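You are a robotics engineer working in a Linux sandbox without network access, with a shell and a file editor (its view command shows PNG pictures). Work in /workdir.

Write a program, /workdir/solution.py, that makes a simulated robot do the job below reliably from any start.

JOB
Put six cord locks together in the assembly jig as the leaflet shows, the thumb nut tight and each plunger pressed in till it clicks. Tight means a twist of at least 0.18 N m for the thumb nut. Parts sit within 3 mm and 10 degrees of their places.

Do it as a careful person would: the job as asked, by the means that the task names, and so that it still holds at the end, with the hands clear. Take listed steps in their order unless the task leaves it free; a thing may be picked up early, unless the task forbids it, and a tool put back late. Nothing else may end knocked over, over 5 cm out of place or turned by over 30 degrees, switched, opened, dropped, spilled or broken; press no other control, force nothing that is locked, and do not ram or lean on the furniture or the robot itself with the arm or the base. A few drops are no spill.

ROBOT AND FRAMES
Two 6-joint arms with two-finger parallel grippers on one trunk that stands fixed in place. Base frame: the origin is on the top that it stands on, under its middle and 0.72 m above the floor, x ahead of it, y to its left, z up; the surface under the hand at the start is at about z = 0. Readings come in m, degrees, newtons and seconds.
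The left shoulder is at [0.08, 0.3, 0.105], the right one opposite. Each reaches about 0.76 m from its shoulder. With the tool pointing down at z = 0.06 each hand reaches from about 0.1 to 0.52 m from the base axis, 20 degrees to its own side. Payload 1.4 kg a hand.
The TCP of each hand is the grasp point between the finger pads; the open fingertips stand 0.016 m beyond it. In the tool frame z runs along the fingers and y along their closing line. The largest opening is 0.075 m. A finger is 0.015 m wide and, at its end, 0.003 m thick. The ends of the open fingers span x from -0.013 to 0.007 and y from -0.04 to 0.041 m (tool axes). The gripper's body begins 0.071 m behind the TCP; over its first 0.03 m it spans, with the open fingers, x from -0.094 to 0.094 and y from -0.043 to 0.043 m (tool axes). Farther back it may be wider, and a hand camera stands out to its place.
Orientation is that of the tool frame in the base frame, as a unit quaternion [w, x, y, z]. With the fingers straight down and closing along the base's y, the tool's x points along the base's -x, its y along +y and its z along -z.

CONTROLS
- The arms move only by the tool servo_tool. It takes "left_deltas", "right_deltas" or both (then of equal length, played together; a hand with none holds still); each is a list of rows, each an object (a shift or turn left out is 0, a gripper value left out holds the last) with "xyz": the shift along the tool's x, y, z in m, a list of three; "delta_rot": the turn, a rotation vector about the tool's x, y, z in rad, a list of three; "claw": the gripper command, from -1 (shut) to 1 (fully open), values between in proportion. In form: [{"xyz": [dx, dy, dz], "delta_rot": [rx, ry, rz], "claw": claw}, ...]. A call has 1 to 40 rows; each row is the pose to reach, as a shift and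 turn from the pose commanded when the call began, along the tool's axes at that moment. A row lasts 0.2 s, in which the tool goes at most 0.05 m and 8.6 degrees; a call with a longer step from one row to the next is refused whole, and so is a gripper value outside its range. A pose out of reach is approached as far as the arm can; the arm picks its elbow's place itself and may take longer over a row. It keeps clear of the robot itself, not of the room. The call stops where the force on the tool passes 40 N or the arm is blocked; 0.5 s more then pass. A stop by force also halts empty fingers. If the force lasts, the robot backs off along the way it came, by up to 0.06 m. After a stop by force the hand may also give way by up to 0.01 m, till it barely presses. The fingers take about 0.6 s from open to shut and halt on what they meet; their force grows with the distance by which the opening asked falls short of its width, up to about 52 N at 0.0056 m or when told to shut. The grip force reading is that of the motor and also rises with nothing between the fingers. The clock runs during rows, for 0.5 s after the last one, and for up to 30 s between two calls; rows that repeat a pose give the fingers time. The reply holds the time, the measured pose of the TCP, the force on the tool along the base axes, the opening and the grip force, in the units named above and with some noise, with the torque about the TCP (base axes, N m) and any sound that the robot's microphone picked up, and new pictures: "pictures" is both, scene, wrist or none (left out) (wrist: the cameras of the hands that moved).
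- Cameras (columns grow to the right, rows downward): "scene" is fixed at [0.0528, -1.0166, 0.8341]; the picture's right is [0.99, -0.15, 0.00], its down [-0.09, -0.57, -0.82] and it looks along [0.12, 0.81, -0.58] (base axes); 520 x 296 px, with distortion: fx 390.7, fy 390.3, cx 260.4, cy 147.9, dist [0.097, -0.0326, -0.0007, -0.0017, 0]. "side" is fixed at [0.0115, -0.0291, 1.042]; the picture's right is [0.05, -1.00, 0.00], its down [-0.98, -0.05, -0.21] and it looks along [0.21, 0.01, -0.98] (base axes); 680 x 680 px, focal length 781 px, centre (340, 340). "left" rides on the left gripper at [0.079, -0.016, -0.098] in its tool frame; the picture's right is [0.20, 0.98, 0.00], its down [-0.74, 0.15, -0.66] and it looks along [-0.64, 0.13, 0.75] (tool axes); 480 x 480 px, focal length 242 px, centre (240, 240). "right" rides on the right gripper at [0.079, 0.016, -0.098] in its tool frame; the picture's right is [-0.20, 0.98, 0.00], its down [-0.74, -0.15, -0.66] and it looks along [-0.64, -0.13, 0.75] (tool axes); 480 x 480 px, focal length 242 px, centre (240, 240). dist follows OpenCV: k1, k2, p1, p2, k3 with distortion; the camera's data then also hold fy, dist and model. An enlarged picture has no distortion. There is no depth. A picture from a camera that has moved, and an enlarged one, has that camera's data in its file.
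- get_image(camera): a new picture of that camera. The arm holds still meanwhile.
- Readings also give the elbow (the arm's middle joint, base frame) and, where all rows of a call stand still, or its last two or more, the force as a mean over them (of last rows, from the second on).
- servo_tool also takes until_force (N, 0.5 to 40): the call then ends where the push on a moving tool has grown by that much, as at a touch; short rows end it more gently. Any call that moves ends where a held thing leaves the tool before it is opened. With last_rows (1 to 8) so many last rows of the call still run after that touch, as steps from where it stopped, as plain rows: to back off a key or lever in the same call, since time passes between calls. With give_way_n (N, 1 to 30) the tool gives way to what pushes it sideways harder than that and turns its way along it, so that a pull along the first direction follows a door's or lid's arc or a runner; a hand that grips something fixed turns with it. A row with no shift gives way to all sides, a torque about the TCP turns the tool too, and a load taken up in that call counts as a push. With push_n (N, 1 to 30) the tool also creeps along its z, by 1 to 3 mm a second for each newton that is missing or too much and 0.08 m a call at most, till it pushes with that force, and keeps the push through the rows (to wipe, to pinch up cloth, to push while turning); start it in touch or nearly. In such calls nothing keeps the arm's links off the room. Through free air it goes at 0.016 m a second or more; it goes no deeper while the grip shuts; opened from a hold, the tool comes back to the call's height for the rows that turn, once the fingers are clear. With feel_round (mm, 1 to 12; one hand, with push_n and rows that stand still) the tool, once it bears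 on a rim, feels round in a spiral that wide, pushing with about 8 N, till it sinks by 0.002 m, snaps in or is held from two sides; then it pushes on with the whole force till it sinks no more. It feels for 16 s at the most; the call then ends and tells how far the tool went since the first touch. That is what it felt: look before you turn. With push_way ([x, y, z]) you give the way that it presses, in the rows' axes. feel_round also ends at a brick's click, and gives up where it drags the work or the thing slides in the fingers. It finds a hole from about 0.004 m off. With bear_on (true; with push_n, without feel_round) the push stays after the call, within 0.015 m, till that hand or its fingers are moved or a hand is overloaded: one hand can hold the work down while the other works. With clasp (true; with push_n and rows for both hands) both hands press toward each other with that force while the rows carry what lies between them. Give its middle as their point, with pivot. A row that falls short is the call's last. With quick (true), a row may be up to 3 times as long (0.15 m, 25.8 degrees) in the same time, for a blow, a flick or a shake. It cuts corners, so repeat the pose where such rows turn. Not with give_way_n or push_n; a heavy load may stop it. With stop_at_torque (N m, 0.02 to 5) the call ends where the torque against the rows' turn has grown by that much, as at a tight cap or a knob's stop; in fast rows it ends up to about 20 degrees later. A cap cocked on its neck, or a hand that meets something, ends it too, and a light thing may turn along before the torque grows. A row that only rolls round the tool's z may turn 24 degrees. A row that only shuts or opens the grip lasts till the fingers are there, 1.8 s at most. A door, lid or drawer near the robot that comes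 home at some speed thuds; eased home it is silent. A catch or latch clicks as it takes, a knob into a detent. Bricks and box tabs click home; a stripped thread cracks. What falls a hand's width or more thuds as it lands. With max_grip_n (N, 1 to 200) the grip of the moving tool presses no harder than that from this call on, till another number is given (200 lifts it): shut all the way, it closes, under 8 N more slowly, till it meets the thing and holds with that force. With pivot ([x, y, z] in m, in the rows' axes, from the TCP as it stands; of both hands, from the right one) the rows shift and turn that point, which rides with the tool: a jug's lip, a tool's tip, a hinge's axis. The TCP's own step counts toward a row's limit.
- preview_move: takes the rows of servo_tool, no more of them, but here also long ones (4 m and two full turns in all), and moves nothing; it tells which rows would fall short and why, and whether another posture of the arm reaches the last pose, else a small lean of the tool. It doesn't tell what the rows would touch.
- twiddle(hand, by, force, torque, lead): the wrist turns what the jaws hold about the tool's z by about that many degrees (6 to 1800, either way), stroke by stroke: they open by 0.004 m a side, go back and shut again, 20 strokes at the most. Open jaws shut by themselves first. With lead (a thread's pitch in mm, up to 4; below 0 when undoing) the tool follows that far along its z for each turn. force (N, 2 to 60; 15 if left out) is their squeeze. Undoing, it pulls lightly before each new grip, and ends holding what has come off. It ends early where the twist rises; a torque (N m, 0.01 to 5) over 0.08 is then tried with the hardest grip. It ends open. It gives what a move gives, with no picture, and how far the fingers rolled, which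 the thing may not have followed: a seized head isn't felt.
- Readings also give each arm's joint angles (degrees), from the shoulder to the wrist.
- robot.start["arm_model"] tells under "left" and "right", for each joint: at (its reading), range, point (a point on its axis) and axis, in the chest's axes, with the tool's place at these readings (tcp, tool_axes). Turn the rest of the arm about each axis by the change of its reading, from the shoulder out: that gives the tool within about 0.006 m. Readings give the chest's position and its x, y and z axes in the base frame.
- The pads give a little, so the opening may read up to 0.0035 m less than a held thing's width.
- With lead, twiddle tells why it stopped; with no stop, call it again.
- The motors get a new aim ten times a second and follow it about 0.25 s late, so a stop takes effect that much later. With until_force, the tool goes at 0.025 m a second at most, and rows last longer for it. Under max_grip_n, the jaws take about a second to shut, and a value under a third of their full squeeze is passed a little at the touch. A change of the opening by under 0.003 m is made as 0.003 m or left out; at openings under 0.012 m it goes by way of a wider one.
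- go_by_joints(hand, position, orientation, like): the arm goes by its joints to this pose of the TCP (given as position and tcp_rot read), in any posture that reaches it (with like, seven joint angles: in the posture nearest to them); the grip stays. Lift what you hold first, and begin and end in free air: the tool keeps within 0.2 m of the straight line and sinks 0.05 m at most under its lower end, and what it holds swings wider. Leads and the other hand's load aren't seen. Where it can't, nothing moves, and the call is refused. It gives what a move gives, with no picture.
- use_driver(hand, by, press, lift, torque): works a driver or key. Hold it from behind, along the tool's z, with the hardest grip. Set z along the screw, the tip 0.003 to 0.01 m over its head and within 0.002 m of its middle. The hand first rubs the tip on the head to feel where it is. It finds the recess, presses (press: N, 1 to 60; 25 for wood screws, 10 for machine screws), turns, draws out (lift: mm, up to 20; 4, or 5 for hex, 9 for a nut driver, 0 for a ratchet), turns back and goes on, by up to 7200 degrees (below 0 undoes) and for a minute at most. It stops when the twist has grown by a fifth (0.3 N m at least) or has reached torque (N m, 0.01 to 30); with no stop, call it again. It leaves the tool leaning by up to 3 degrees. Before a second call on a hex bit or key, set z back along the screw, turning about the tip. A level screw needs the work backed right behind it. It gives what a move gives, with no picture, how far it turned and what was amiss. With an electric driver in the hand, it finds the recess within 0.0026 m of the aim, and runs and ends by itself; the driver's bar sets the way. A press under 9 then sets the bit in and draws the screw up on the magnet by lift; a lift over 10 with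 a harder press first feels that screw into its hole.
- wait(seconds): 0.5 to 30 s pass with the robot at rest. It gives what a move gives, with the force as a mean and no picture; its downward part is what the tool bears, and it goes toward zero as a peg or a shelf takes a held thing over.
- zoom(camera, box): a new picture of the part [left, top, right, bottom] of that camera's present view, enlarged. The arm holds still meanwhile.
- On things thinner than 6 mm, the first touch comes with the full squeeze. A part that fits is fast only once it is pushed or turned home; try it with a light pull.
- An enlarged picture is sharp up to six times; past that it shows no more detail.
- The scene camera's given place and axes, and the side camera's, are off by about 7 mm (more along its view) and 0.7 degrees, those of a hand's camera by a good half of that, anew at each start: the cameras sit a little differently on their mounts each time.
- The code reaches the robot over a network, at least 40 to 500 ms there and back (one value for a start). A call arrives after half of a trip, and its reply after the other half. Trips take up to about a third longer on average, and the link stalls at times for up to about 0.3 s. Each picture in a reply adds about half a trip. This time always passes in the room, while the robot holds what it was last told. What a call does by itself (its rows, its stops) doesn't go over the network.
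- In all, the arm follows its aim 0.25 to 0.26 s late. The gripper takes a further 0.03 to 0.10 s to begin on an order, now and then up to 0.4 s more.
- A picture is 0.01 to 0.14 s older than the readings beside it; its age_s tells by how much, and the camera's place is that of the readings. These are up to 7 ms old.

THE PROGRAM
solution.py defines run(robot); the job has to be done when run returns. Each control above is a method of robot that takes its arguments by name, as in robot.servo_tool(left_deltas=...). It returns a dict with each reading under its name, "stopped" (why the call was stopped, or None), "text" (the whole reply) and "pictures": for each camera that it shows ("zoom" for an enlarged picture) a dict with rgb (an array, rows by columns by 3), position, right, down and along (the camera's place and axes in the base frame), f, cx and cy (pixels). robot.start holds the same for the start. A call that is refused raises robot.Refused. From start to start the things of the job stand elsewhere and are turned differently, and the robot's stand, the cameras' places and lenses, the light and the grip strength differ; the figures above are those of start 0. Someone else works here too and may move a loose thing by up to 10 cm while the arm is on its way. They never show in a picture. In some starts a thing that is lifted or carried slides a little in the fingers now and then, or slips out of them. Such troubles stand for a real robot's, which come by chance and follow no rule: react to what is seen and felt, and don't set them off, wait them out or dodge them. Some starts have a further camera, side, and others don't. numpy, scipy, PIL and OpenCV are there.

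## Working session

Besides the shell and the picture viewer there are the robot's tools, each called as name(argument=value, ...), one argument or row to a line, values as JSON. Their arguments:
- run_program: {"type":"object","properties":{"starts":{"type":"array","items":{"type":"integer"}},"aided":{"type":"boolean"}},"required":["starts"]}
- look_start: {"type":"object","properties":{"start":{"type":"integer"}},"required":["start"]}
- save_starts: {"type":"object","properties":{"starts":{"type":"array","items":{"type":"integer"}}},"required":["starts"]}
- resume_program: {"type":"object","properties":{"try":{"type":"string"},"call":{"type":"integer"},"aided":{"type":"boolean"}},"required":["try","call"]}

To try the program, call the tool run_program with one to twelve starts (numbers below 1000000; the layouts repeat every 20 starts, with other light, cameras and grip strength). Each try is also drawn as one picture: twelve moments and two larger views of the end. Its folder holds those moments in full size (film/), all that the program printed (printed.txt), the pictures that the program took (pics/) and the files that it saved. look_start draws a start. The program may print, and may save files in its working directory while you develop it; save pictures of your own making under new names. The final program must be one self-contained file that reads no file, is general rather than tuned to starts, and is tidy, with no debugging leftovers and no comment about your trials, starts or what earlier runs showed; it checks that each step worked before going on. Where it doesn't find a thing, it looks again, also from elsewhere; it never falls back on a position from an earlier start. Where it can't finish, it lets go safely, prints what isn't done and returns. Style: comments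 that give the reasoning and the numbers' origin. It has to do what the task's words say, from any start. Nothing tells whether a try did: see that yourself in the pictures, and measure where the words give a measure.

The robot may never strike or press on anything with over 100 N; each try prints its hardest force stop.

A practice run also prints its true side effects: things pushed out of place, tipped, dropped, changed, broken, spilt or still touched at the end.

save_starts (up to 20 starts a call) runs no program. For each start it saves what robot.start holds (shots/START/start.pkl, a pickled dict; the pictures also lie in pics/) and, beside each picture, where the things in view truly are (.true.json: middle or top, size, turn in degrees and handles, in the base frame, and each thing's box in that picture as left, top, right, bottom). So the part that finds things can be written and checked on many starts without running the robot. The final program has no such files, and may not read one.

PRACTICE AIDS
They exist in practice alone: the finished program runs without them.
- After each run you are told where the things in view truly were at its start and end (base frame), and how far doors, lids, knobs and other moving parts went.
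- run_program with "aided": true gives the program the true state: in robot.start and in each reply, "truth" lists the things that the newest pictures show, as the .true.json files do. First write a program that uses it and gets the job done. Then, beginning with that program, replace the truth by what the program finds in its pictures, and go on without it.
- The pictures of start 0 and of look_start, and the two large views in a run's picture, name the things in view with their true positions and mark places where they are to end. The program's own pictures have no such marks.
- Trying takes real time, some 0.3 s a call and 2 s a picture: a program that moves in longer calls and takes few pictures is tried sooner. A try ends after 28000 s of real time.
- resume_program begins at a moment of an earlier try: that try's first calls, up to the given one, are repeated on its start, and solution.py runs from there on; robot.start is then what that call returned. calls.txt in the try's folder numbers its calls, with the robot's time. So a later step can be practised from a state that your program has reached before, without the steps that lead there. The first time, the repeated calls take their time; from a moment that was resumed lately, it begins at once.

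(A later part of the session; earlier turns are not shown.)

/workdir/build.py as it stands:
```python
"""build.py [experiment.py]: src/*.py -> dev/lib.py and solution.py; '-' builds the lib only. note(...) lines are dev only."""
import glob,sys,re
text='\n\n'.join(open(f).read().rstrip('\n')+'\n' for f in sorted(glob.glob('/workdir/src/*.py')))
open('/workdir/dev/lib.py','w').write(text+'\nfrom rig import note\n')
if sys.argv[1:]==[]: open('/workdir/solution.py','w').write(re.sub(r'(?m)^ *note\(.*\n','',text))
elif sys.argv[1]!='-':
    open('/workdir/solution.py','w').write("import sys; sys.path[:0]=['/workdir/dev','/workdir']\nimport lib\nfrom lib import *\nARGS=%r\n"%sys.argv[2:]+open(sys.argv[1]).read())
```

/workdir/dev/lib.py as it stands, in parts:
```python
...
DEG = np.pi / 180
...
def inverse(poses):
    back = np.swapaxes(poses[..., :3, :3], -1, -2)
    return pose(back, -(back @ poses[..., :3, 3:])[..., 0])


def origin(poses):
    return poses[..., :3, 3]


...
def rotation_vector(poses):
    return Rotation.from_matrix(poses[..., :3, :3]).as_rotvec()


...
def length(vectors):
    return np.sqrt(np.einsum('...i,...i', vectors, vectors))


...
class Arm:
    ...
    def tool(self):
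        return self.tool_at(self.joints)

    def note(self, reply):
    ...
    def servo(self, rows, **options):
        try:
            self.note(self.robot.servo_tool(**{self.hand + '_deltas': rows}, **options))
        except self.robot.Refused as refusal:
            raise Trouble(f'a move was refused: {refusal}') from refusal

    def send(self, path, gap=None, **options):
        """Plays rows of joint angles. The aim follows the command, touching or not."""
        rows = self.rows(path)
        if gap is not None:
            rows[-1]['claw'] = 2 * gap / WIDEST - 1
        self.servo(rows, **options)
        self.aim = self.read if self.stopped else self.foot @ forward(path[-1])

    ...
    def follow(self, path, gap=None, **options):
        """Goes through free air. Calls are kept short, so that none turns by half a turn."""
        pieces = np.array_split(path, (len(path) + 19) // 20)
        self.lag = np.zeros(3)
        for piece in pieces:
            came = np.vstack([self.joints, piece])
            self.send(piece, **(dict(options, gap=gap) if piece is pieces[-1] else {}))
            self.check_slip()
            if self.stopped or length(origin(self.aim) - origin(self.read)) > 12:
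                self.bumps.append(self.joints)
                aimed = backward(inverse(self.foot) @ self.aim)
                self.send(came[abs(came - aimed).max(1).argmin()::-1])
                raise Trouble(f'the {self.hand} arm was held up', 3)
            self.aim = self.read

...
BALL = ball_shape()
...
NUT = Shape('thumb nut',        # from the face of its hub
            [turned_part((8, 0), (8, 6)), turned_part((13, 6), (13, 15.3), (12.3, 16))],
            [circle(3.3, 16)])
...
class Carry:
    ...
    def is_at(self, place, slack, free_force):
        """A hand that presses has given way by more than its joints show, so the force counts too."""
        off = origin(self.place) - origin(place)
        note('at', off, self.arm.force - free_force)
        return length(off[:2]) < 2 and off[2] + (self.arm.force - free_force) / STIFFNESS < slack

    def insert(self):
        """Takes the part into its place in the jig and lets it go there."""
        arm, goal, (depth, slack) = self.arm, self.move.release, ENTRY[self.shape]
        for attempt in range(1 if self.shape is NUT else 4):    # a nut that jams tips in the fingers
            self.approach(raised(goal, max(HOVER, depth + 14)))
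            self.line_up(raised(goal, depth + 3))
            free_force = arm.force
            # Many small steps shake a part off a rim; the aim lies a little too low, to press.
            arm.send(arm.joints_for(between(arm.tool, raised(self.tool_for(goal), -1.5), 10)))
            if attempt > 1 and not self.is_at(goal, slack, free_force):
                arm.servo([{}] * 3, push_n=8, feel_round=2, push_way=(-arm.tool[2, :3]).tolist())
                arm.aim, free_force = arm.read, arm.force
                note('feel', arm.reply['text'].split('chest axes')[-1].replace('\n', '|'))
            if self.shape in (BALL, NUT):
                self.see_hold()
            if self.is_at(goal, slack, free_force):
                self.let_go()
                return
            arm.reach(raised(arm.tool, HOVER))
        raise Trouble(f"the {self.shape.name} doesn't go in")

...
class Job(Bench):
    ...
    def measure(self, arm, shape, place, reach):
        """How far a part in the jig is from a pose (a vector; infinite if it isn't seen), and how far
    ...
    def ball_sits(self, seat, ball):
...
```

```bash
cd /workdir && cat src/m_job.py
```

```text
# ---------------------------------------------------------------------------------------------
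# The job
# ---------------------------------------------------------------------------------------------

MOUTH = SEAT + COLLAR       # the height of a seated ball's socket
KNURL = 38                  # fingertips at this height hold the nut all its way down the stud
# Where each kind of part is let go over its place: the yaws that fit, and heights with their costs.
RELEASES = {BALL: ((90, 270), ((SEAT + .5, 0), (SEAT + 3, 2))),
            BAR: ((0, 180), ((BAR_TOP, 0),)),
            NUT: (range(0, 360, 15), ((STUD_TIP - 7, 0),)),
            SPRING: (range(90, 450, 15), ((MOUTH + .5, 0), (MOUTH + 2.5, 2))),
            PLUNGER: ((90, 270), ((MOUTH - 6, 0),))}
RESTS = {BALL: SEAT, BAR: BAR_TOP, NUT: STUD_TIP - 7, SPRING: SEAT - 3, PLUNGER: MOUTH - 6}
PATIENCE = 16       # so many things may go wrong before the next part is done


class Job(Bench):
    def __init__(self, robot):
        super().__init__(robot)
        self.luck = np.random.default_rng(0)
        self.checks = {BALL: self.ball_sits, BAR: self.bar_sits, NUT: self.nut_sits,
                       SPRING: self.spring_sits, PLUNGER: self.plunger_sits}
        self.fasteners = {NUT: self.screw_down, PLUNGER: self.press_in}

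    def do(self):
        patience, fewest = 3, np.inf
        while left := len(self.left_to_do()):
            if self.scene and left < fewest:
                patience, fewest = PATIENCE, left
            try:
                self.step()
                note('CHECKPOINT', self)
            except Trouble as trouble:
                note('TROUBLE', trouble)
                patience -= trouble.gravity
                if patience <= 0:
                    raise
                print(f'Having another go: {trouble}.')

    def step(self):
        """Works on the first thing in the leaflet that isn't done."""
        if not self.scene:
            self.get_bearings()
            return
        verb, shape, station = self.left_to_do()[0]
        if verb == 'fasten':
            self.fasten(self.fitted(shape)[station])
        elif shape is not BAR or all(map(self.still_sits, self.fitted(BALL).values())):
            self.bring(shape)

    # -- the books --

    def parts(self, shape):
        return [part for part in self.scene.parts if part.shape is shape] if self.scene else []

    def loose(self, shape):
        return [part for part in self.parts(shape) if not part.fitted]

    def fitted(self, shape):
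        return {part.station: part for part in self.parts(shape) if part.fitted}

    def vacant(self, shape):
        return [station for station in PLACES[shape] if station not in self.fitted(shape)]

    def left_to_do(self):
        return ([('fasten', shape, station) for shape in self.fasteners
                 for station, part in self.fitted(shape).items() if not part.fast]
                + [('fit', shape, station) for shape in PLACES for station in self.vacant(shape)])

    def seat(self, shape, station):
        return self.scene.jig @ flat(0, station, RELEASES[shape][0][0] * DEG, RESTS[shape])

    def has_arrived(self, part, station):
        """Whatever went before, only a look decides whether a part is in its place."""
        with suppress(Trouble):
            if self.checks[part.shape](self.seat(part.shape, station), part):
                part.place, part.station = self.seat(part.shape, station), station
                return True
        return False

    def still_sits(self, part):
        if self.has_arrived(part, part.station):
            return True
        part.station = None
        self.find_again(part)
        raise Trouble(f'a {part.shape.name} has left its place')

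    # -- getting parts to the jig --

    def next_part(self, shape):
        if not self.loose(shape):
            self.comb()
        if not self.loose(shape):
            raise Trouble(f'no {shape.name} is to be found', PATIENCE / 2)
        return min(self.loose(shape), key=lambda part: 1000 * (part.failures // 2)
                   + min(length(part.middle - origin(arm.tool)) for arm in self.arms))

    def plan(self, part):
        """The next move toward the nearest vacant place; after failures others count too."""
        jig, (yaws, heights) = self.scene.jig, RELEASES[part.shape]
        strays = [other.middle for other in self.scene.parts if not other.fitted and other is not part]
        places = sorted(self.vacant(part.shape), key=lambda y: length(carry(jig, y * Y)[0] - part.middle)
                        + 1000 * any(length((carry(jig, y * Y)[0] - stray)[:2]) < 18 for stray in strays))
        goals = [(jig @ flat(0, y, yaw * DEG, z), cost)
                 for y in places[:1 + int(part.failures)] for yaw in yaws for z, cost in heights]
        for _ in range(8):
            move = Transfer(self.scene, self.arms, part, goals, self.luck).plan()
            note('move', part.shape.name, part.middle, move.cost, move.arm.hand, move.last, part.place[2, :3])
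            self.make_way_for(move.arm)
            ends = move.arm.joints_for(np.array([part.place, move.release]) @ move.grip)
            if all(map(move.arm.allows_posture, ends)):
                return move
        raise Trouble(f"the robot's body is in the way of the {part.shape.name}")

    def bring(self, shape):
        """Makes one move with one part, and finds out where that has left it."""
        part, hand = self.next_part(shape), None
        try:
            hand = Carry(self, part, self.plan(part))
            hand.pick()
            if hand.move.last:
                hand.insert()
            else:
                hand.set_down()
        except Trouble:
            part.failures += 1
            if hand:
                with suppress(Trouble):
                    hand.give_up()
                self.account_for(hand)
            else:
                self.find_again(part)
            raise
        part.failures += 1 if hand.move.last else .25
        self.account_for(hand)
        if not part.fitted and (hand.move.last or part.failures > 4):
            raise Trouble(f"the {shape.name} hasn't stayed as it was put")

    def account_for(self, hand):
        part = hand.part
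        station = round((inverse(self.scene.jig) @ hand.move.release)[1, 3])
        if hand.move.last and hand.picked_at is not None and self.has_arrived(part, station):
            part.fast = part.shape is PLUNGER and hand.arm.heard_click
            return
        self.find_again(part)
        # A spring that slipped may have dropped into any socket.
        if part.shape is SPRING and SPRING in self.missing():
            if any(self.has_arrived(part, station) for station in self.vacant(SPRING)):
                self.scene.parts.append(part)

    # -- checking that a part sits in its place --

    def stand_over(self, point, part, yaws=range(0, 360, 30)):
        """Brings a hand upright over a point of the jig, best with its camera looking along it.
        Returns the arm and the pose in which its fingertips would be at the point."""
        yaws, choices = np.array(yaws) * DEG, []
        tools = flat(*point[:2], yaw_of(self.scene.jig) + yaws, point[2] + TIP) @ TOOL_DOWN
        for arm in self.arms:
            costs = (hand_cost(self.scene, self.scene.solids([part]), arm, tools, 0 * yaws)
                     + 6 * abs(np.cos(yaws)) + abs(arm.joints_for(tools) - arm.joints).max(1))
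            choices += [(cost, arm, tool) for cost, tool in zip(costs, tools) if np.isfinite(cost)]
        for _, arm, tool in sorted(choices, key=lambda choice: choice[0])[:4]:
            with suppress(Trouble):
                self.travel(arm, arm.joints_for(raised(tool, 14)), 36)
                return arm, tool
        raise Trouble(f'no hand gets over the {part.shape.name}')

    def jig_view(self, arm, point):
        """A close-up of a point on the jig, set right by the jig's rims."""
        correction = self.calibration.locate(arm.view())
        view = arm.close_up(point, 42)
        view.camera = correction @ view.camera
        return view

    def measure(self, arm, shape, place, reach):
        """How far a part in the jig is from a pose (a vector; infinite if it isn't seen), and how far
        turned. The jig holds it sideways, so what the picture leaves open is put down to its height."""
        view = self.jig_view(arm, carry(place, shape.middle)[0])
        found = match(view, shape, [place], reach, .3)[0][1]
        share, found = refine(view, shape, found, [10, 10, 20] if shape is BALL else [.01] * 3, .3)
        note('measure', share, origin(found) - origin(place), rotation_vector(found @ inverse(place)) / DEG, view=(view, shape, found))
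        return (np.where(share > .4, origin(found) - origin(place), np.inf),
                length(rotation_vector(found @ inverse(place))))

    def ball_sits(self, seat, ball):
        def looks_right(arm):
            off, turned = self.measure(arm, BALL, seat, 5)
            return length(off) < 2.5 and turned < 8 * DEG

        sides = unit(Z + np.outer([.6, -.6], seat[:3, 1]))
        return (looks_right(self.stand_over(origin(seat) + COLLAR * Z, ball)[0])
                or any(looks_right(self.face(origin(seat), side)) for side in sides))

    def bar_sits(self, seat, bar):
        view = self.stand_over(origin(seat) + 16 * Z, bar)[0].view()
        self.calibration.locate(view)
        share, found = refine(view, BAR, seat, [2, 2, 2], 1)
        note('bar', share, carry(found - seat, np.outer(PINS, Y)).ravel(), view=(view, BAR, found))
        return share > .4 and length(carry(found - seat, np.outer(PINS, Y))).max() < 3

    def nut_sits(self, seat, nut):
        """On the stud at any height, from just started to tight."""
        arm, _ = self.stand_over(origin(seat) + 16 * Z, nut)
        off, _ = self.measure(arm, NUT, raised(seat, -3), 7)
        return length(off[:2]) < 2 and abs(off[2]) < 6

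    def spring_sits(self, seat, _):
        for side in (Z, unit(Z + .2 * seat[:3, 0]), unit(Z - .2 * seat[:3, 0])):
            mouth = origin(at_height(seat, MOUTH))
            view = self.jig_view(self.face(mouth, side), mouth)
            note('socket', coil_contrast(view, at_height(seat, SEAT)), view=(view, BALL, at_height(seat, SEAT)))
            if coil_contrast(view, at_height(seat, SEAT)) > .15:
                return True
        return False

    def plunger_sits(self, seat, plunger):
        """A head that doesn't show clearly in its place may only be leaning, so the fingers feel for it."""
        def look():
            top = origin(seat) + PLUNGER_LENGTH * Z
            view = self.jig_view(self.stand_over(top, plunger)[0], top - 5 * Z)
            note('head', *head_height(view, seat), view=(view, PLUNGER, at_height(seat, head_height(view, seat)[0])))
            return head_height(view, seat)

        height, contrast = look()
        return (contrast > .4 and 19 < height < MOUTH - 4
                or self.stand_up(seat, plunger) and look()[0] < MOUTH - 2.5)

    def stand_up(self, seat, plunger):
        """A ball that has rolled in its pocket comes upright when its plunger is pinched both ways.
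        Tells whether the fingers felt the plunger's round head both times."""
        def pinch(yaws):
            arm, tool = self.stand_over(origin(at_height(seat, PIN_TIP)), plunger, yaws)
            arm.reach(tool)
            arm.set_fingers(0, 45)
            note('pinch', arm.gap, origin(arm.tool) - origin(tool))
            felt = 10 < arm.gap < 13
            arm.set_fingers(36)
            arm.reach(raised(tool, HOVER))
            return felt

        return pinch([90, 270]) and pinch([0, 180])

    # -- fastening --

    def fasten(self, part):
        try:
            self.fasteners[part.shape](part)
        finally:
            self.still_sits(part)

    def stroke(self, arm, nut):
        """Postures round the stud, clockwise from above, as far as the wrist and the room allow."""
        yaws = np.arange(0, 360, 7.5) * DEG
        joints = arm.joints_for(self.scene.jig @ flat(0, 0, yaws, KNURL + TIP) @ TOOL_DOWN)
        joints = joints[np.argsort(-joints[:, 5])]
        room = arm_room(self.scene, self.scene.solids([nut]), arm, joints, 36)
        blocked = (joint_room(joints) < 5 * DEG) | (room < 12)
        return max(np.split(joints, np.flatnonzero(blocked)), key=len)[1:]

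    def screw_down(self, nut):
        """Runs the nut down with a light grip, which slips once it seats, and then tightens it."""
        arm = max(self.arms,
                  key=lambda arm: len(self.stroke(arm, nut)) - length(origin(arm.tool) - nut.middle) / 50)
        stroke = self.stroke(arm, nut)

        def grip_anew(squeeze):
            arm.set_fingers(36)
            arm.follow(stroke[abs(stroke[:, 5] - arm.joints[5]).argmin()::-1])
            arm.settle(arm.tool_at(stroke[0]), .8)
            arm.set_fingers(0, squeeze)
            if not 22 < arm.gap < 28:
                raise Trouble("the thumb nut isn't on its stud")

        def runs_freely():
            grip_anew(14)
            for piece in np.array_split(stroke[1:], 2):
                arm.send(piece, stop_at_torque=.1)
                note('stroke', arm.twist, arm.gap, arm.stopped)
                if arm.stopped or arm.twist > .16:
                    return False
            return True

        def tightens():
            """The reading holds up to 0.12 N m of the joint's friction, so 0.38 leaves a margin over 0.18."""
            grip_anew(45)
            twists = []
            for joints in np.linspace(stroke[0], stroke[8], 25)[1:]:
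                arm.send(joints[None])
                twists.append(arm.twist)
                note('tight', arm.joints[5] / DEG, twists[-1])
                if sum(twists[-2:]) / 2 > .38:
                    return True
            return False

        self.travel(arm, arm.joints_for(raised(arm.tool_at(stroke[0]), HOVER)), 36, without=[nut])
        arm.reach(arm.tool_at(stroke[0]))
        try:
            if not any(not runs_freely() and tightens() for _ in range(16)):
                raise Trouble("the thumb nut doesn't get tight")
        finally:
            arm.set_fingers(36)
            arm.reach(raised(arm.tool, HOVER))
        nut.place = at_height(nut.place, BAR_TOP)
        if self.measure(arm, NUT, nut.place, 5)[0][2] > 3:
            raise Trouble("the thumb nut isn't down on the bar")
        nut.fast = True

    def press_in(self, plunger):
        """Presses on a plunger with the shut fingertips, a little harder each time, till it clicks.
        It lets off if the plunger leans away, before its ball can roll over."""
        arm, tool = self.stand_over(origin(plunger.place) + PLUNGER_LENGTH * Z, plunger)
        arm.set_fingers(0, 20)
        tool = inverse(self.calibration.locate(arm.view())) @ tool
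        arm.settle(raised(tool, 5), 1)
        arm.heard_click, aim = False, raised(tool, -3)
        for force in range(0, 37, 3):
            joints = arm.joints_for(aim)
            arm.send((joints - force * give_under_push(joints))[None])
            drift = carry(arm.tool - tool, TIP * Z)[0] * [1, 1, 0]
            note('press', force, carry(arm.tool - tool, TIP * Z)[0], arm.force, arm.heard_click)
            if arm.heard_click or arm.stopped or length(drift) > 3.5:
                break
            aim = shift(-drift) @ aim
        arm.send(arm.joints_for(np.array([tool, raised(tool, 14)])))
        plunger.fast = arm.heard_click
        if not plunger.fast:
            raise Trouble("the plunger hasn't clicked", 2)


def run(robot):
    job = Job(robot)
    try:
        job.do()
        print('All six cord locks are put together.')
    except Trouble as trouble:
        left = [f'{verb} the {shape.name} {station} mm along the jig'
                for verb, shape, station in job.left_to_do()]
        print(f"Stopped: {trouble}. Still to do: {', '.join(left)}.")
    for arm in job.arms:
        with suppress(Trouble):
            job.park(arm)
```

```bash
cd /workdir && cat src/a_head.py src/c_body.py src/f_calib.py; cat exp/full.py; cat dev/rig.py
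```

```text
"""Puts six ball cord locks together in the assembly jig, in the order of the leaflet:
balls, keeper bar, thumb nut, springs, plungers.

Lengths are in mm and angles in rad; metres appear only in calls to the robot. A pose is a
4 x 4 matrix, and most functions take whole stacks of them. The bench top is z = 0.
"""
import itertools
import re
from collections import namedtuple
from contextlib import suppress
from functools import cache

import cv2
import numpy as np
from scipy.ndimage import gaussian_filter1d
from scipy.spatial.transform import Rotation

DEG = np.pi / 180
X, Y, Z = np.eye(3)
# ---------------------------------------------------------------------------------------------
# The robot's shape, as balls (x, y, z, radius) that were laid over enlarged pictures of it
# ---------------------------------------------------------------------------------------------

TIP = 16            # the fingertips stand this far beyond the TCP
TIP_HALF = 6.5      # half the width of a finger's end
WIDEST = 75


def beads(first, last, radius):
    """A row of overlapping balls."""
    count = int(length(np.subtract(last, first)) / max(1.3 * radius, 2.5)) + 2
    return np.c_[np.linspace(first, last, count), np.full(count, radius)]


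def moved(poses, balls):
    centres = carry(poses, balls[:, :3])
    return np.concatenate([centres, np.broadcast_to(balls[:, 3:], centres.shape[:-1] + (1,))], -1)


def separation(some, others):
    """The narrowest gap between two sets of balls."""
    apart = length(some[..., :, None, :3] - others[..., None, :, :3])
    return (apart - some[..., :, None, 3] - others[..., None, :, 3]).min((-1, -2))


def finger_shape():
    """A wedge: straight on the camera's side, slanting at 43 degrees to a heel on the other."""
    rows = []
    for back in (1.4, 3.5, 6, 9, 12, 16, 20, 25, 31, 38, 47, 56, 66):
        radius = np.interp(back, [0, 23, 66], [1.4, 3.3, 13])
        heel = -TIP_HALF - back * np.tan(43 * DEG) + 1.37 * radius
        rows.append(beads([TIP_HALF - radius, radius, TIP - back], [heel, radius, TIP - back],
                          radius))
    return np.vstack(rows + [beads([-95, 6, -54], [-95, 18, -54], 6)])


FINGER = finger_shape()
UPPER_ARM = np.vstack([beads([0, 0, 0], [0, 0, 45], 48), beads([20, 0, 105], [20, 0, 369], 42)])
FOREARM = beads([45, 0, 415], [265, 0, 429], 40)
WRIST = beads([265, 0, 355], [312, 0, 355], 40)


def fingers(gap):
    one = FINGER + [0, gap / 2, 0, 0]
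    return np.vstack([one, one * [1, -1, 1, 1]])


def palm():
    slides = [beads([x, -32, -70], [x, 32, -70], 21) for x in (-80, -56, -32, -8)]
    return np.vstack(slides + [beads([-44, 0, -105], [-44, 0, -166], 35)])


def camera_stalk(side):
    return np.vstack([beads([-10, 0, -115], [70, -15 * side, -112], 9), [88, -17 * side, -108, 21]])
# ---------------------------------------------------------------------------------------------
# Calibration: the arms' errors and the places of the jig and the two trays, solved together
# ---------------------------------------------------------------------------------------------

# Width, length and height of what is fixed to the bench, measured in pictures from all sides.
FIXTURES = {'jig': (52, 280, 16), 'ball tray': (44, 224, 9), 'plunger tray': (76, 216, 8)}
# The middle of what a hand's camera sees of the last 1.2 mm of each open finger.
TIP_MARKS = {side: np.array([5.4, side * (WIDEST / 2 + 1.4), 15.3]) for side in (1, -1)}
# The part of the bench that is mapped: all that the arms can reach.
MAP_CORNER, MAP_SIZE = np.array([-30, -560]), np.array([660, 1120])


@cache
def map_points(cell, height):
    x, y = np.meshgrid(*(np.arange(0, size, cell, np.float32) for size in MAP_SIZE))
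    return np.dstack([x + MAP_CORNER[0], y + MAP_CORNER[1], np.full_like(x, height)])


def paleness(view):
    """Near 1 on the aluminium jig and the cream trays, which are redder than the mat and bright."""
    red, _, light = view.tints(1)
    return ramp(red, .08, .18) * ramp(red, .6, .45) * ramp(light, -.45, -.2)


def creaminess(view):
    """Tells the trays (red exceeds blue by 0.23) from the jig (by 0.09)."""
    red, blue, _ = view.tints(1)
    return ramp(red - blue, .12, .18)


def greenness(view):
    """Near 1 on the mat, in light or shade."""
    red, blue, _ = view.tints()
    return ramp(np.hypot(red, blue), .16, .08)


def blueness(view):
    """Near 1 on the keeper bar."""
    red, blue, _ = view.tints()
    return ramp(blue, .3, .45) * ramp(red, -.15, -.3)


def top_view(views, images, points):
    """The mean of the images at these points; near views count more."""
    total = weights = 1e-9
    for view, image in zip(views, images):
        pixels = view.pixels(points)
        weight = sample(view.open_part(3), pixels) * (250 / length(points - origin(view.camera))) ** 4
        total, weights = total + weight * sample(image, pixels), weights + weight
    return (total / (weights + .01)).astype(np.float32)


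def best_rectangle(thing, ground, cell, width, long):
    """Where two top views best show a rectangle with ground on every side: (score, x, y, yaw)."""
    side = int(length(MAP_SIZE) / cell)
    across, along = (2 * round(size / cell / 2 - .5) + 1 for size in (width, long))
    found = []
    for yaw in np.arange(-90, 90, 1.5) * DEG:
        frame = flat(*(MAP_SIZE / 2 / cell), yaw) @ shift([-side / 2, -side / 2, 0])
        inside, around = (cv2.warpAffine(plan, frame[:2, [0, 1, 3]], (side, side),
                                         flags=cv2.WARP_INVERSE_MAP | cv2.INTER_LINEAR)
                          for plan in (thing, ground))
        scores = cv2.blur(inside, (across, along)) ** 2
        for axis, size, strip in ((1, across, (3, along)), (0, along, (across, 3))):
            beside = .25 + .75 * cv2.blur(around, strip)
            scores *= np.sqrt(np.roll(beside, size // 2 + 2, axis) * np.roll(beside, -(size // 2) - 2, axis))
        _, score, _, at = cv2.minMaxLoc(scores)
        found.append((score, *(MAP_CORNER + cell * carry(frame, [*at, 0])[0, :2]), yaw))
    return max(found)


def top_rim(width, long, height, spacing=6):
    """Points round a block's top, with the way along the rim at each."""
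    corners = np.array([[1, -1], [1, 1], [-1, 1], [-1, -1], [1, -1]]) * [width / 2, long / 2]
    points, tangents = [], []
    for first, last in zip(corners, corners[1:]):
        along = unit(last - first)
        count = max(int(length(last - first) / spacing), 14)
        points.append(np.c_[np.linspace(first + 4 * along, last - 4 * along, count), [height] * count])
        tangents.append(np.tile(np.r_[along, 0], (count, 1)))
    return np.vstack(points), np.vstack(tangents)


def tip_direction(close_ups, side):
    """The direction (camera frame) to an open fingertip's mark. In close-ups from several postures
    the grey finger stays put, while all around it shows the green mat in at least one."""
    view = close_ups[0]
    greens = np.array([smooth(each.rgb @ [-1., 1, 0], 1) for each in close_ups])
    mat = np.percentile(np.percentile(greens, 70, axis=0), 60)
    green = window = cv2.normalize(np.minimum(greens.max(0), mat), None, 0, 255, cv2.NORM_MINMAX, cv2.CV_8U)
    ends = view.pixels(carry(view.tool, [[6, side * 39, TIP - 5], [6, side * 39, TIP]]))
    outward = unit(ends[1] - ends[0])
    for _ in range(2):      # the second threshold is taken from right around the tip
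        grey = green < cv2.threshold(window, 0, 1, cv2.THRESH_OTSU)[0]
        _, labels, stats, _ = cv2.connectedComponentsWithStats(grey.astype(np.uint8))
        finger = np.argwhere(labels == 1 + stats[1:, cv2.CC_STAT_AREA].argmax())[:, ::-1]
        mark = finger[finger @ outward > (finger @ outward).max() - 12].mean(0)
        window = cv2.getRectSubPix(green, (60, 60), tuple(mark - 15 * outward))
    return (mark - view.centre) / view.focal


class Calibration:
    def __init__(self, arms, views, close_ups):
        self.arms, self.views = arms, views
        self.tips = {(arm, side): tip_direction(some, side) for (arm, side), some in close_ups.items()}
        self.places = None      # x, y and yaw of each fixture
        self.blooms = np.zeros(len(arms))   # how far bright things spread in each camera (pixels)

    @property
    def fixtures(self):
        return dict(zip(FIXTURES, flat(*self.places.T)))

    def find_fixtures(self, pale):
        """Rough places from top views. Each tray fits over the other in part, so they are sought
        in both orders, with the first one wiped out."""
        views, points = self.views, map_points(4, 10)
        cream = top_view(views, (image * creaminess(view) for view, image in zip(views, pale)), points)
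        grey = top_view(views, pale, points) - cream
        ground = top_view(views, map(greenness, views), map_points(4, 5))

        def find(*trays):
            found, left = {'jig': best_rectangle(grey, ground, 4, *FIXTURES['jig'][:2])}, cream.copy()
            for name in trays:
                size = np.array(FIXTURES[name][:2])
                found[name] = best_rectangle(left, 1 - cream - grey, 4, *size)
                local = carry(inverse(flat(*found[name][1:])), points)
                left[(abs(local[..., :2]) < size / 2 + 6).all(-1)] = 0
            return np.array([found[name] for name in FIXTURES])

        best = max(find('ball tray', 'plunger tray'), find('plunger tray', 'ball tray'),
                   key=lambda rows: rows[:, 0].prod())
        note('fixtures', 0, best[:, 0])
        if best[:, 0].min() < .1:
            raise Trouble("the jig or a tray isn't to be seen")
        self.places = best[:, 1:]

    def jig_slip(self):
        """How far the jig lies along itself from where it is taken to be. Its tabs can pass for
        its ends, so this goes by where the mat begins beside them."""
        long = FIXTURES['jig'][1]
        x, y = np.meshgrid(np.r_[-23:-14, 15:24], np.arange(-200, 201))
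        points = carry(self.fixtures['jig'], np.dstack([x, y, 0 * x + FIXTURES['jig'][2]]))
        mat = top_view(self.views, map(greenness, self.views), points)
        slope = gaussian_filter1d(mat.mean(1), 1, order=1)
        return (slope[long:] - slope[:-long]).argmax() + long / 2 - 200

    def match_rims(self, view, pale, reach):
        """Rows of: fixture, point on it (3), where its edge is seen (2), the edge's normal (2)."""
        rows, clear = [], view.open_part(1 + reach / 3)
        for k, (size, place) in enumerate(zip(FIXTURES.values(), self.fixtures.values())):
            local, tangents = top_rim(*size)
            points = carry(place, local)
            pixels, normals = view.pixels(points), view.normals(points, tangents @ place[:3, :3].T)
            if reach > 4:
                offsets, rise = steepest_rise(-smooth(pale, reach / 8), pixels, normals, reach)
                good = rise > .8 / (reach + 8)
            else:
                offsets, rise = steepest_rise(-view.rgb[..., 0].astype('f'), pixels, normals, reach)
                # The foot of a side wall that shows only narrowly would blur into the rim.
                wall = ((view.pixels(points * [1, 1, 0]) - pixels) * normals).sum(1)
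                good = (rise > 5) & ((wall < 0) | (wall > reach + 2))
            seen = pixels + offsets[:, None] * normals
            good &= (sample(clear, seen) == 1) & (sample(pale, seen - 3 * normals) > .5)
            good &= length(points - origin(view.camera)) < 450
            rows.append(np.c_[np.full(len(local), k), local, seen, normals][good])
        return np.vstack(rows)

    def adjust(self, matches, noise):
        """One step of the joint fit. Returns the edges' median misfit in pixels."""
        views, rows = self.views, np.vstack(matches)
        owner = np.repeat(np.arange(len(views)), [len(m) for m in matches])
        hand = np.array([self.arms.index(view.arm) for view in views])
        joints = np.array([view.joints for view in views])
        cuts = np.cumsum([len(USUAL_ERRORS)] * 2 + [self.places.size, 2])

        def misfits(unknowns):
            *errors, places, blooms, plays = np.split(unknowns, cuts)
            cameras, marks = np.zeros((len(views), 4, 4)), []
            for k, arm in enumerate(self.arms):
                mount, own = arm.mount(errors[k]), hand == k
                cameras[own] = arm.tool_at((joints + np.outer(plays, np.eye(6)[0]))[own], errors[k]) @ mount
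                for side, mark in TIP_MARKS.items():
                    x, y, z = carry(inverse(mount), mark)[0]
                    marks += list((np.array([x, y]) / z - self.tips[arm, side]) * FOCAL)
            relative = inverse(cameras)[:, None] @ flat(*places.reshape(-1, 3).T)
            relative = relative[owner, rows[:, 0].astype(int)]
            seen = np.einsum('nij,nj->ni', relative[:, :3, :3], rows[:, 1:4]) + origin(relative)
            pixels = FOCAL * seen[:, :2] / seen[:, 2:] + (PICTURE - 1) / 2
            edges = ((pixels - rows[:, 4:6]) * rows[:, 6:8]).sum(1) + blooms[hand[owner]]
            return np.r_[edges, np.tile(marks, 30)] / noise     # a close-up is worth many edges

        rest = np.r_[self.places.ravel(), self.blooms, np.zeros(len(views))]
        unknowns = solve(misfits, np.r_[self.arms[0].errors, self.arms[1].errors, rest],
                         np.r_[USUAL_ERRORS, USUAL_ERRORS, rest],
                         np.r_[ERROR_SPREAD, ERROR_SPREAD, [50, 50, .3] * len(FIXTURES), .3, .3,
                               np.full(len(views), YAW_PLAY)], rounds=5)
        self.arms[0].errors, self.arms[1].errors, places, self.blooms, plays = np.split(unknowns, cuts)
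        self.places = places.reshape(-1, 3)
        for view, play in zip(views, plays):
            view.place(play)
        return np.median(abs(misfits(unknowns))) * noise

    def fit(self):
        """Matches the fixtures' rims in all views, first loosely and then ever more tightly."""
        pale = [paleness(view) for view in self.views]
        self.find_fixtures(pale)
        for reach in (24, 16, 8, 5, 3, 2, 2):
            if reach == 5:
                self.places[0, :2] += self.fixtures['jig'][:2, 1] * self.jig_slip()
            matches = [self.match_rims(view, image, reach) for view, image in zip(self.views, pale)]
            misfit = self.adjust(matches, reach / 6)
        rows = np.vstack(matches)
        halves = np.array(list(FIXTURES.values()))[rows[:, 0].astype(int), :2] / 2
        sides = np.c_[rows[:, 0], np.trunc(rows[:, 1:3] / halves) + 1]
        _, per_side = np.unique(sides, axis=0, return_counts=True)
        note('sides', misfit, per_side)
        if misfit > .3 or (per_side >= 6).sum() < 4 * len(FIXTURES) or abs(self.jig_slip()) > 2:
            raise Trouble("the pictures don't agree on where the jig and the trays are")
        if any(length(arm.errors[HAND]) > 5 for arm in self.arms):
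            raise Trouble("the fingertips aren't seen where they can be")

    def locate(self, view):
        """Sets a whole picture right by the fixtures' rims in it, and returns that correction."""
        pale, camera, places = paleness(view), view.camera, flat(*self.places.T)
        pivot, change = shift(carry(view.tool, TIP * Z)[0]), np.zeros(7)

        def correction(seven):
            return turn(Z, seven[6], origin(view.arm.foot)) @ pivot @ nudge(seven[:6]) @ inverse(pivot)

        for reach in (4, 3, 2):
            rows = self.match_rims(view, pale, reach)
            points = carry(places[rows[:, 0].astype(int)], rows[:, None, 1:4])[:, 0]

            def misfits(seven):
                view.camera = correction(seven) @ camera
                off = ((view.pixels(points) - rows[:, 4:6]) * rows[:, 6:8]).sum(1)
                return (off + self.blooms[self.arms.index(view.arm)]) / (reach / 6)

            change = solve(misfits, change, np.zeros(7), np.r_[[.2 * DEG] * 3, [.5] * 3, YAW_PLAY])
            view.camera = correction(change) @ camera
        return correction(change)
from rig import *
import resource,traceback
def run(robot):
    t0=time.time();lib.print=lambda s:None if s.startswith('Having') else print(s[:300])
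    if ARGS:
        B=load(robot,ARGS[0],int(ARGS[1]));lib.Job,J=(lambda r:B),lib.Job;do=B.do
        def do2(): lib.Job=J;del B.do;do()
        B.do=do2
    try: lib.run(B.robot if ARGS else Spy(robot))
    except Exception as e: print('ABORT',repr(e));open('log.txt','a').write(traceback.format_exc())
    print('troubles %d real %.0f cpu %.0f'%(len(NT),time.time()-t0,time.process_time()))
"""dev harness: counts calls, keeps truth, checkpoints."""
import pickle,os,time,numpy as np
np.set_printoptions(precision=2,suppress=True,linewidth=190)
T0=time.time();CAP=[4000]
class Spy:
    def __init__(s,robot,n=0): s.r=robot;s.n=n;s.truth={};s.start=robot.start;s.Refused=robot.Refused;s.last=[];SPY[0]=s
    def __reduce__(s): return (str,('',))
    def __getattr__(s,k):
        def f(**kw):
            if time.time()-T0>CAP[0]: raise SystemError('time cap')
            s.n+=1;r=getattr(s.r,k)(**kw)
            open('replies.txt','a').write('%d %s %s || %s\n'%(s.n,k,{a:(len(b),b[-1]) if 'deltas' in a else b for a,b in kw.items()},r.get('text','').replace('\n',' | ')))
            if r.get('truth'): s.last=r['truth']
            return r
        return f
    def near(s,name,p):
        c=[t for t in s.last if name in t['name']]
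        if not c: return None
        t=min(c,key=lambda t:np.linalg.norm(np.array(t['centre'])*1000-p));return (np.array(t['centre'])*1000).round(1),t.get('yaw'),t.get('tilt')
def save(B):
    os.makedirs('ck',exist_ok=True);V=B.calibration.views;B.calibration.views=[];R=[a.reply for a in B.arms]
    for a in B.arms: a.reply=None
    pickle.dump(B,open('ck/%d.pkl'%B.robot.n,'wb'));B.calibration.views=V
    for a,r in zip(B.arms,R): a.reply=r
def load(robot,run,n):
    B=pickle.load(open(f'/workdir/runs/{run}/ck/{n}.pkl','rb'));B.robot=Spy(robot,n)
    for a in B.arms: a.robot=B.robot;a.refused=getattr(a,'refused',[])
    r=robot.start if 'left_position' in robot.start else B.robot.wait(seconds=.5)
    for a in B.arms:
        old=a.read;a.note(r)
        if abs(old-a.read).max()>1: print('DIVERGED',a.hand,(old-a.read)[:3,3]);a.aim=a.read
    import lib
    for p in B.scene.parts:
        p.shape={s.name:s for s in lib.GRIPS}[p.shape.name]
        if 'place' in p.__dict__: p.place=p.__dict__.pop('place')
    J=lib.Job.__new__(lib.Job);lib.Bench.__init__,I=(lambda s,r:None),lib.Bench.__init__;luck=B.luck;lib.Job.__init__(B,None);B.luck=luck;lib.Bench.__init__=I
    B.scene.daring=0;B.surveys=1
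    import cv2
    for a in B.arms:
        if not hasattr(a,'mat'): a.mat=lib.mat_tints(cv2.imread(f'/workdir/runs/{run}/pics/000_{a.hand}.png')[...,::-1])
    return B
SPY=[None];NT=[];NI=[0]
def note(*a,view=None,views=None):
    import cv2,lib
    n=SPY[0].n if SPY[0] else 0
    if a[0]=='TROUBLE':
        NT.append(1)
        if len(NT)>14: CAP[0]=0
    if a[0]=='inspect':
        NI[0]=0 if a[-1] else NI[0]+1
        if NI[0]>90: CAP[0]=0
    if a[0]=='SURVEY':
        R=[x.reply for x in a[1].arms]
        for x in a[1].arms: x.reply=None
        pickle.dump(a[1:],open('s.pkl','wb'))
        for x,r in zip(a[1].arms,R): x.reply=r
        return
    if a[0]=='CHECKPOINT': save(a[1]);a=('ck','%.0f'%time.process_time())
    s=' '.join('%.2f'%x if isinstance(x,(float,np.floating)) else str(x) for x in a)
    open('log.txt','a').write(f'{n} {s}\n')
    for k,(v,S,T) in enumerate([view] if view else [(v,*views[1:]) for v in views[0]] if views else []):
        a=(a[0].rstrip('01234')+str(k),) if views else a
        os.makedirs('v',exist_ok=True);im=v.rgb.copy()
        if S is not None:
            for p in v.pixels(lib.carry(T,S.edges(v,T)[0])): cv2.circle(im,tuple((np.clip(p,-99,999)*16).astype(int)),12,(255,60,0),-1,16,4)
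        cv2.putText(im,f'{n} {s[:24]}',(3,24),0,.8,(255,255,0),2);cv2.imwrite('v/%04d_%s.jpg'%(n,a[0]),im[...,::-1])
        arm,v.arm=v.arm,None;pickle.dump((v,S and S.name,T),open('v/%04d_%s.pkl'%(n,a[0]),'wb'));v.arm=arm
```

```bash
cd /workdir && cat dev/t55.py; cd dev && python3 t55.py 2>&1 | tail -30; cd ..; ls runs | tail -50 | tr '\n' ' '; du -sh runs; df -h . | tail -1
```

```text
from d import *
import re
rows=[]
for f in sorted(glob.glob('/workdir/runs/0[34]*/log.txt')):
    if int(f.split('/')[-2][:3])<35: continue
    for l in open(f):
        if ' measure ' in l:
            x=[float(s) for s in re.findall(r'-?\d+\.?\d*(?:e[-+]\d+)?',l)]
            if len(x)==8 and max(map(abs,x[5:]))>.02: rows.append((f.split('/')[-2],x))
A=np.array([x for _,x in rows]);t=length(A[:,5:]);o=length(A[:,2:5])
print(len(A),np.percentile(t,[50,90,97,99]),np.percentile(o,[50,90,97,99]),np.percentile(A[:,1],[1,3,10,50]))
for (r,x),a,b in zip(rows,t,o):
    if a>4.5 or b>2.3 or x[1]<.55: print(r,x)
042_start228 [324.0, 0.05, 0.57, 1.79, 5.36, -4.24, 4.48, -0.59]
042_start228 [329.0, 0.01, 1.03, 1.33, -1.14, -3.9, -13.36, 21.11]
042_start232 [182.0, 0.8, -0.14, 0.05, -0.53, -0.36, 1.91, -5.15]
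042_start232 [301.0, 0.79, -0.22, 0.01, -0.35, -0.66, 1.02, -4.42]
044_start229 [305.0, 0.76, 0.31, 0.08, -0.21, -0.2, 1.46, -4.96]
044_start229 [372.0, 0.77, 0.3, 0.06, -0.1, -0.34, 1.38, -4.73]
044_start230 [178.0, 0.61, 1.3, 0.46, 0.09, 10.21, 10.3, 2.23]
044_start230 [182.0, 0.75, 0.27, 1.13, 2.05, 8.99, 15.35, -3.33]
044_start230 [187.0, 0.35, -0.11, 0.47, -1.07, 1.52, 3.08, 1.23]
044_start230 [378.0, 0.37, -0.39, -0.42, 2.16, 3.19, -2.92, -3.8]
044_start230 [382.0, 0.75, 0.12, -0.86, 1.03, -10.34, -5.38, -1.46]
044_start230 [387.0, 0.57, 0.23, -0.72, 1.28, -10.48, -5.51, -0.08]
044_start233 [226.0, 0.19, 0.26, 1.14, -6.21, -7.8, 1.28, -5.7]
044_start233 [230.0, 0.13, 0.27, 0.14, 1.74, -12.09, 4.44, -4.46]
044_start233 [234.0, 0.17, -0.45, -0.72, 1.73, 3.13, -10.5, -1.96]
044_start233 [298.0, 0.2, 0.03, 1.01, -6.08, -11.33, 4.3, -5.82]
044_start233 [302.0, 0.12, -0.35, 0.56, -1.89, -3.15, 8.8, -2.46]
044_start233 [307.0, 0.15, -0.2, 1.83, -4.06, -12.86, 26.21, 2.39]
044_start238 [169.0, 0.84, -0.21, -0.02, -0.09, -0.43, 0.96, -4.75]
047_start226 [270.0, 0.85, -0.15, 0.03, -0.36, -0.28, 1.13, -4.76]
047_start226 [285.0, 0.87, -0.09, 0.01, -0.19, -0.24, 1.31, -4.65]
047_start241 [241.0, 0.68, 0.1, 0.13, -0.68, -1.04, 2.17, -7.0]
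047_start241 [311.0, 0.56, 0.12, 0.13, -0.79, -6.28, 1.93, -8.01]
047_start244 [317.0, 0.79, -0.16, 0.16, -1.18, -0.22, 1.27, -5.77]
047_start244 [381.0, 0.74, 0.2, 0.14, -0.67, -0.29, 1.82, -7.52]
047_start244 [423.0, 0.69, 0.33, 0.2, -0.76, -0.21, 1.4, -6.28]
047_start245 [155.0, 0.78, 0.32, 0.13, -0.44, -0.61, 0.75, -4.69]
047_start245 [385.0, 0.7, 0.19, 0.1, -0.39, -0.42, 1.76, -7.1]
047_start249 [276.0, 0.81, 0.01, -0.03, 0.18, -0.49, 1.34, -5.33]
047_start249 [311.0, 0.77, -0.02, -0.01, 0.06, -0.38, 1.75, -5.48]
039_start212 040_start212 041_start212 042_start220 042_start221 042_start223 042_start225 042_start228 042_start231 042_start232 042_start236 043_start221 044_start222 044_start224 044_start226 044_start227 044_start228 044_start229 044_start230 044_start233 044_start234 044_start235 044_start237 044_start238 045_start234 046_start228 047_start226 047_start227 047_start239 047_start240 047_start241 047_start242 047_start243 047_start244 047_start245 047_start248 047_start249 047_start254 048_start107856 048_start218977 048_start30106 048_start329098 048_start41227 048_start430219 048_start52350 048_start541320 048_start63471 048_start74592 048_start85613 048_start96735 25G	runs
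/dev/vda        252G   28G   55G  34% /
```

```bash
cd /workdir && cat runs/048_start63471/printed.txt | cut -c1-200; sed -n '735,760p' runs/048_start63471/calls.txt | cut -c1-260
```

```text
Having another go: the thumb nut doesn't go in.
Having another go: the thumb nut doesn't go in.
Having another go: the thumb nut doesn't go in.
Having another go: something is in the way of the left hand.
Having another go: the right arm was held up.
Having another go: the right arm has no clear way.
Having another go: the right arm has no clear way.
Having another go: the right arm has no clear way.
Having another go: the right arm has no clear way.
Having another go: the right arm has no clear way.
Having another go: the right arm has no clear way.
Having another go: the right arm has no clear way.
Having another go: the right arm has no clear way.
Having another go: the right arm has no clear way.
Having another go: the right arm has no clear way.
Having another go: the right arm has no clear way.
Stopped: the right arm has no clear way. Still to do: fit the spring -105 mm along the jig, fit the spring -73 mm along the jig, fit the spring -41 mm along the jig, fit the plunger -105 mm along the 
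735 1033.4 s servo_tool
736 1033.5 s zoom
737 1038.8 s servo_tool
738 1041.6 s servo_tool
739 1042.8 s servo_tool
740 1045.9 s servo_tool
741 1048.9 s servo_tool
742 1049.0 s zoom
743 1049.8 s servo_tool
744 1050.6 s servo_tool
745 1051.5 s servo_tool
746 1052.7 s servo_tool
747 1054.0 s servo_tool
```

```bash
cd /workdir && grep -c preview runs/048_start63471/calls.txt runs/047_start226/calls.txt runs/047_start226/replies.txt; tail -5 runs/048_start63471/calls.txt; ls runs/048_start63471; ls runs/048_start63471/pics | tail -8; grep -l "held up" runs/0*/log.txt
```

```text
runs/048_start63471/calls.txt:25
runs/047_start226/calls.txt:59
runs/047_start226/replies.txt:59
743 1049.8 s servo_tool
744 1050.6 s servo_tool
745 1051.5 s servo_tool
746 1052.7 s servo_tool
747 1054.0 s servo_tool
calls.txt
film
film.png
pics
printed.txt
solution.py
787_zoom.json
787_zoom.png
789_zoom.json
789_zoom.png
792_zoom.json
792_zoom.png
798_zoom.json
798_zoom.png
runs/035_start206/log.txt
```

```bash
cd /workdir && cp -r src src_bak_048 && cat > /tmp/e1.py <<'EOF'
import sys; sys.path.insert(0,'dev'); from ed import sub,cut
sub('m_','''        return (np.where(share > .4, origin(found) - origin(place), np.inf),
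                length(rotation_vector(found @ inverse(place))))
''','''        return (np.where(share > .4, origin(found) - origin(place), np.inf),
                rotation_vector(found @ inverse(place)))
''')
sub('m_','''        """How far a part in the jig is from a pose (a vector; infinite if it isn't seen), and how far
        turned. The jig''','''        """How far a part in the jig is shifted from a pose (infinitely if it isn't seen), and how far
        turned. The jig''')
sub('m_','''    def ball_sits(self, seat, ball):
        def looks_right(arm):
            off, turned = self.measure(arm, BALL, seat, 5)
            return length(off) < 2.5 and turned < 8 * DEG
''','''    def ball_sits(self, seat, ball):
        """The pocket lets a ball's flats turn by 8 degrees. Two views aslant can outvote a doubtful one."""
        def looks_right(arm):
            off, turned = self.measure(arm, BALL, seat, 5)
            return length(off) < 2.5 and length(turned[:2]) < 5.5 * DEG and abs(turned[2]) < 10 * DEG
''')
sub('m_','or any(looks_right(self.face','or all(looks_right(self.face')
sub('l_','''            if attempt > 1 and not self.is_at(goal, slack, free_force):
                arm.servo([{}] * 3, push_n=8, feel_round=2, push_way=(-arm.tool[2, :3]).tolist())
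                arm.aim, free_force = arm.read, arm.force
                note('feel', arm.reply['text'].split('chest axes')[-1].replace('\\n', '|'))
''','')
sub('l_','for attempt in range(1 if self.shape is NUT else 4):    # a nut','for _ in range(1 if self.shape is NUT else 3):      # a nut')
sub('d_','''                self.send(came[abs(came - aimed).max(1).argmin()::-1])
''','''                note('held', origin(self.aim) - origin(self.read), self.reply['text'][:300])
                self.send(came[abs(came - aimed).max(1).argmin()::-1])
                self.aim = self.read
''')
EOF
python3 /tmp/e1.py && python3 build.py exp/full.py
```

```text
(no output)
```

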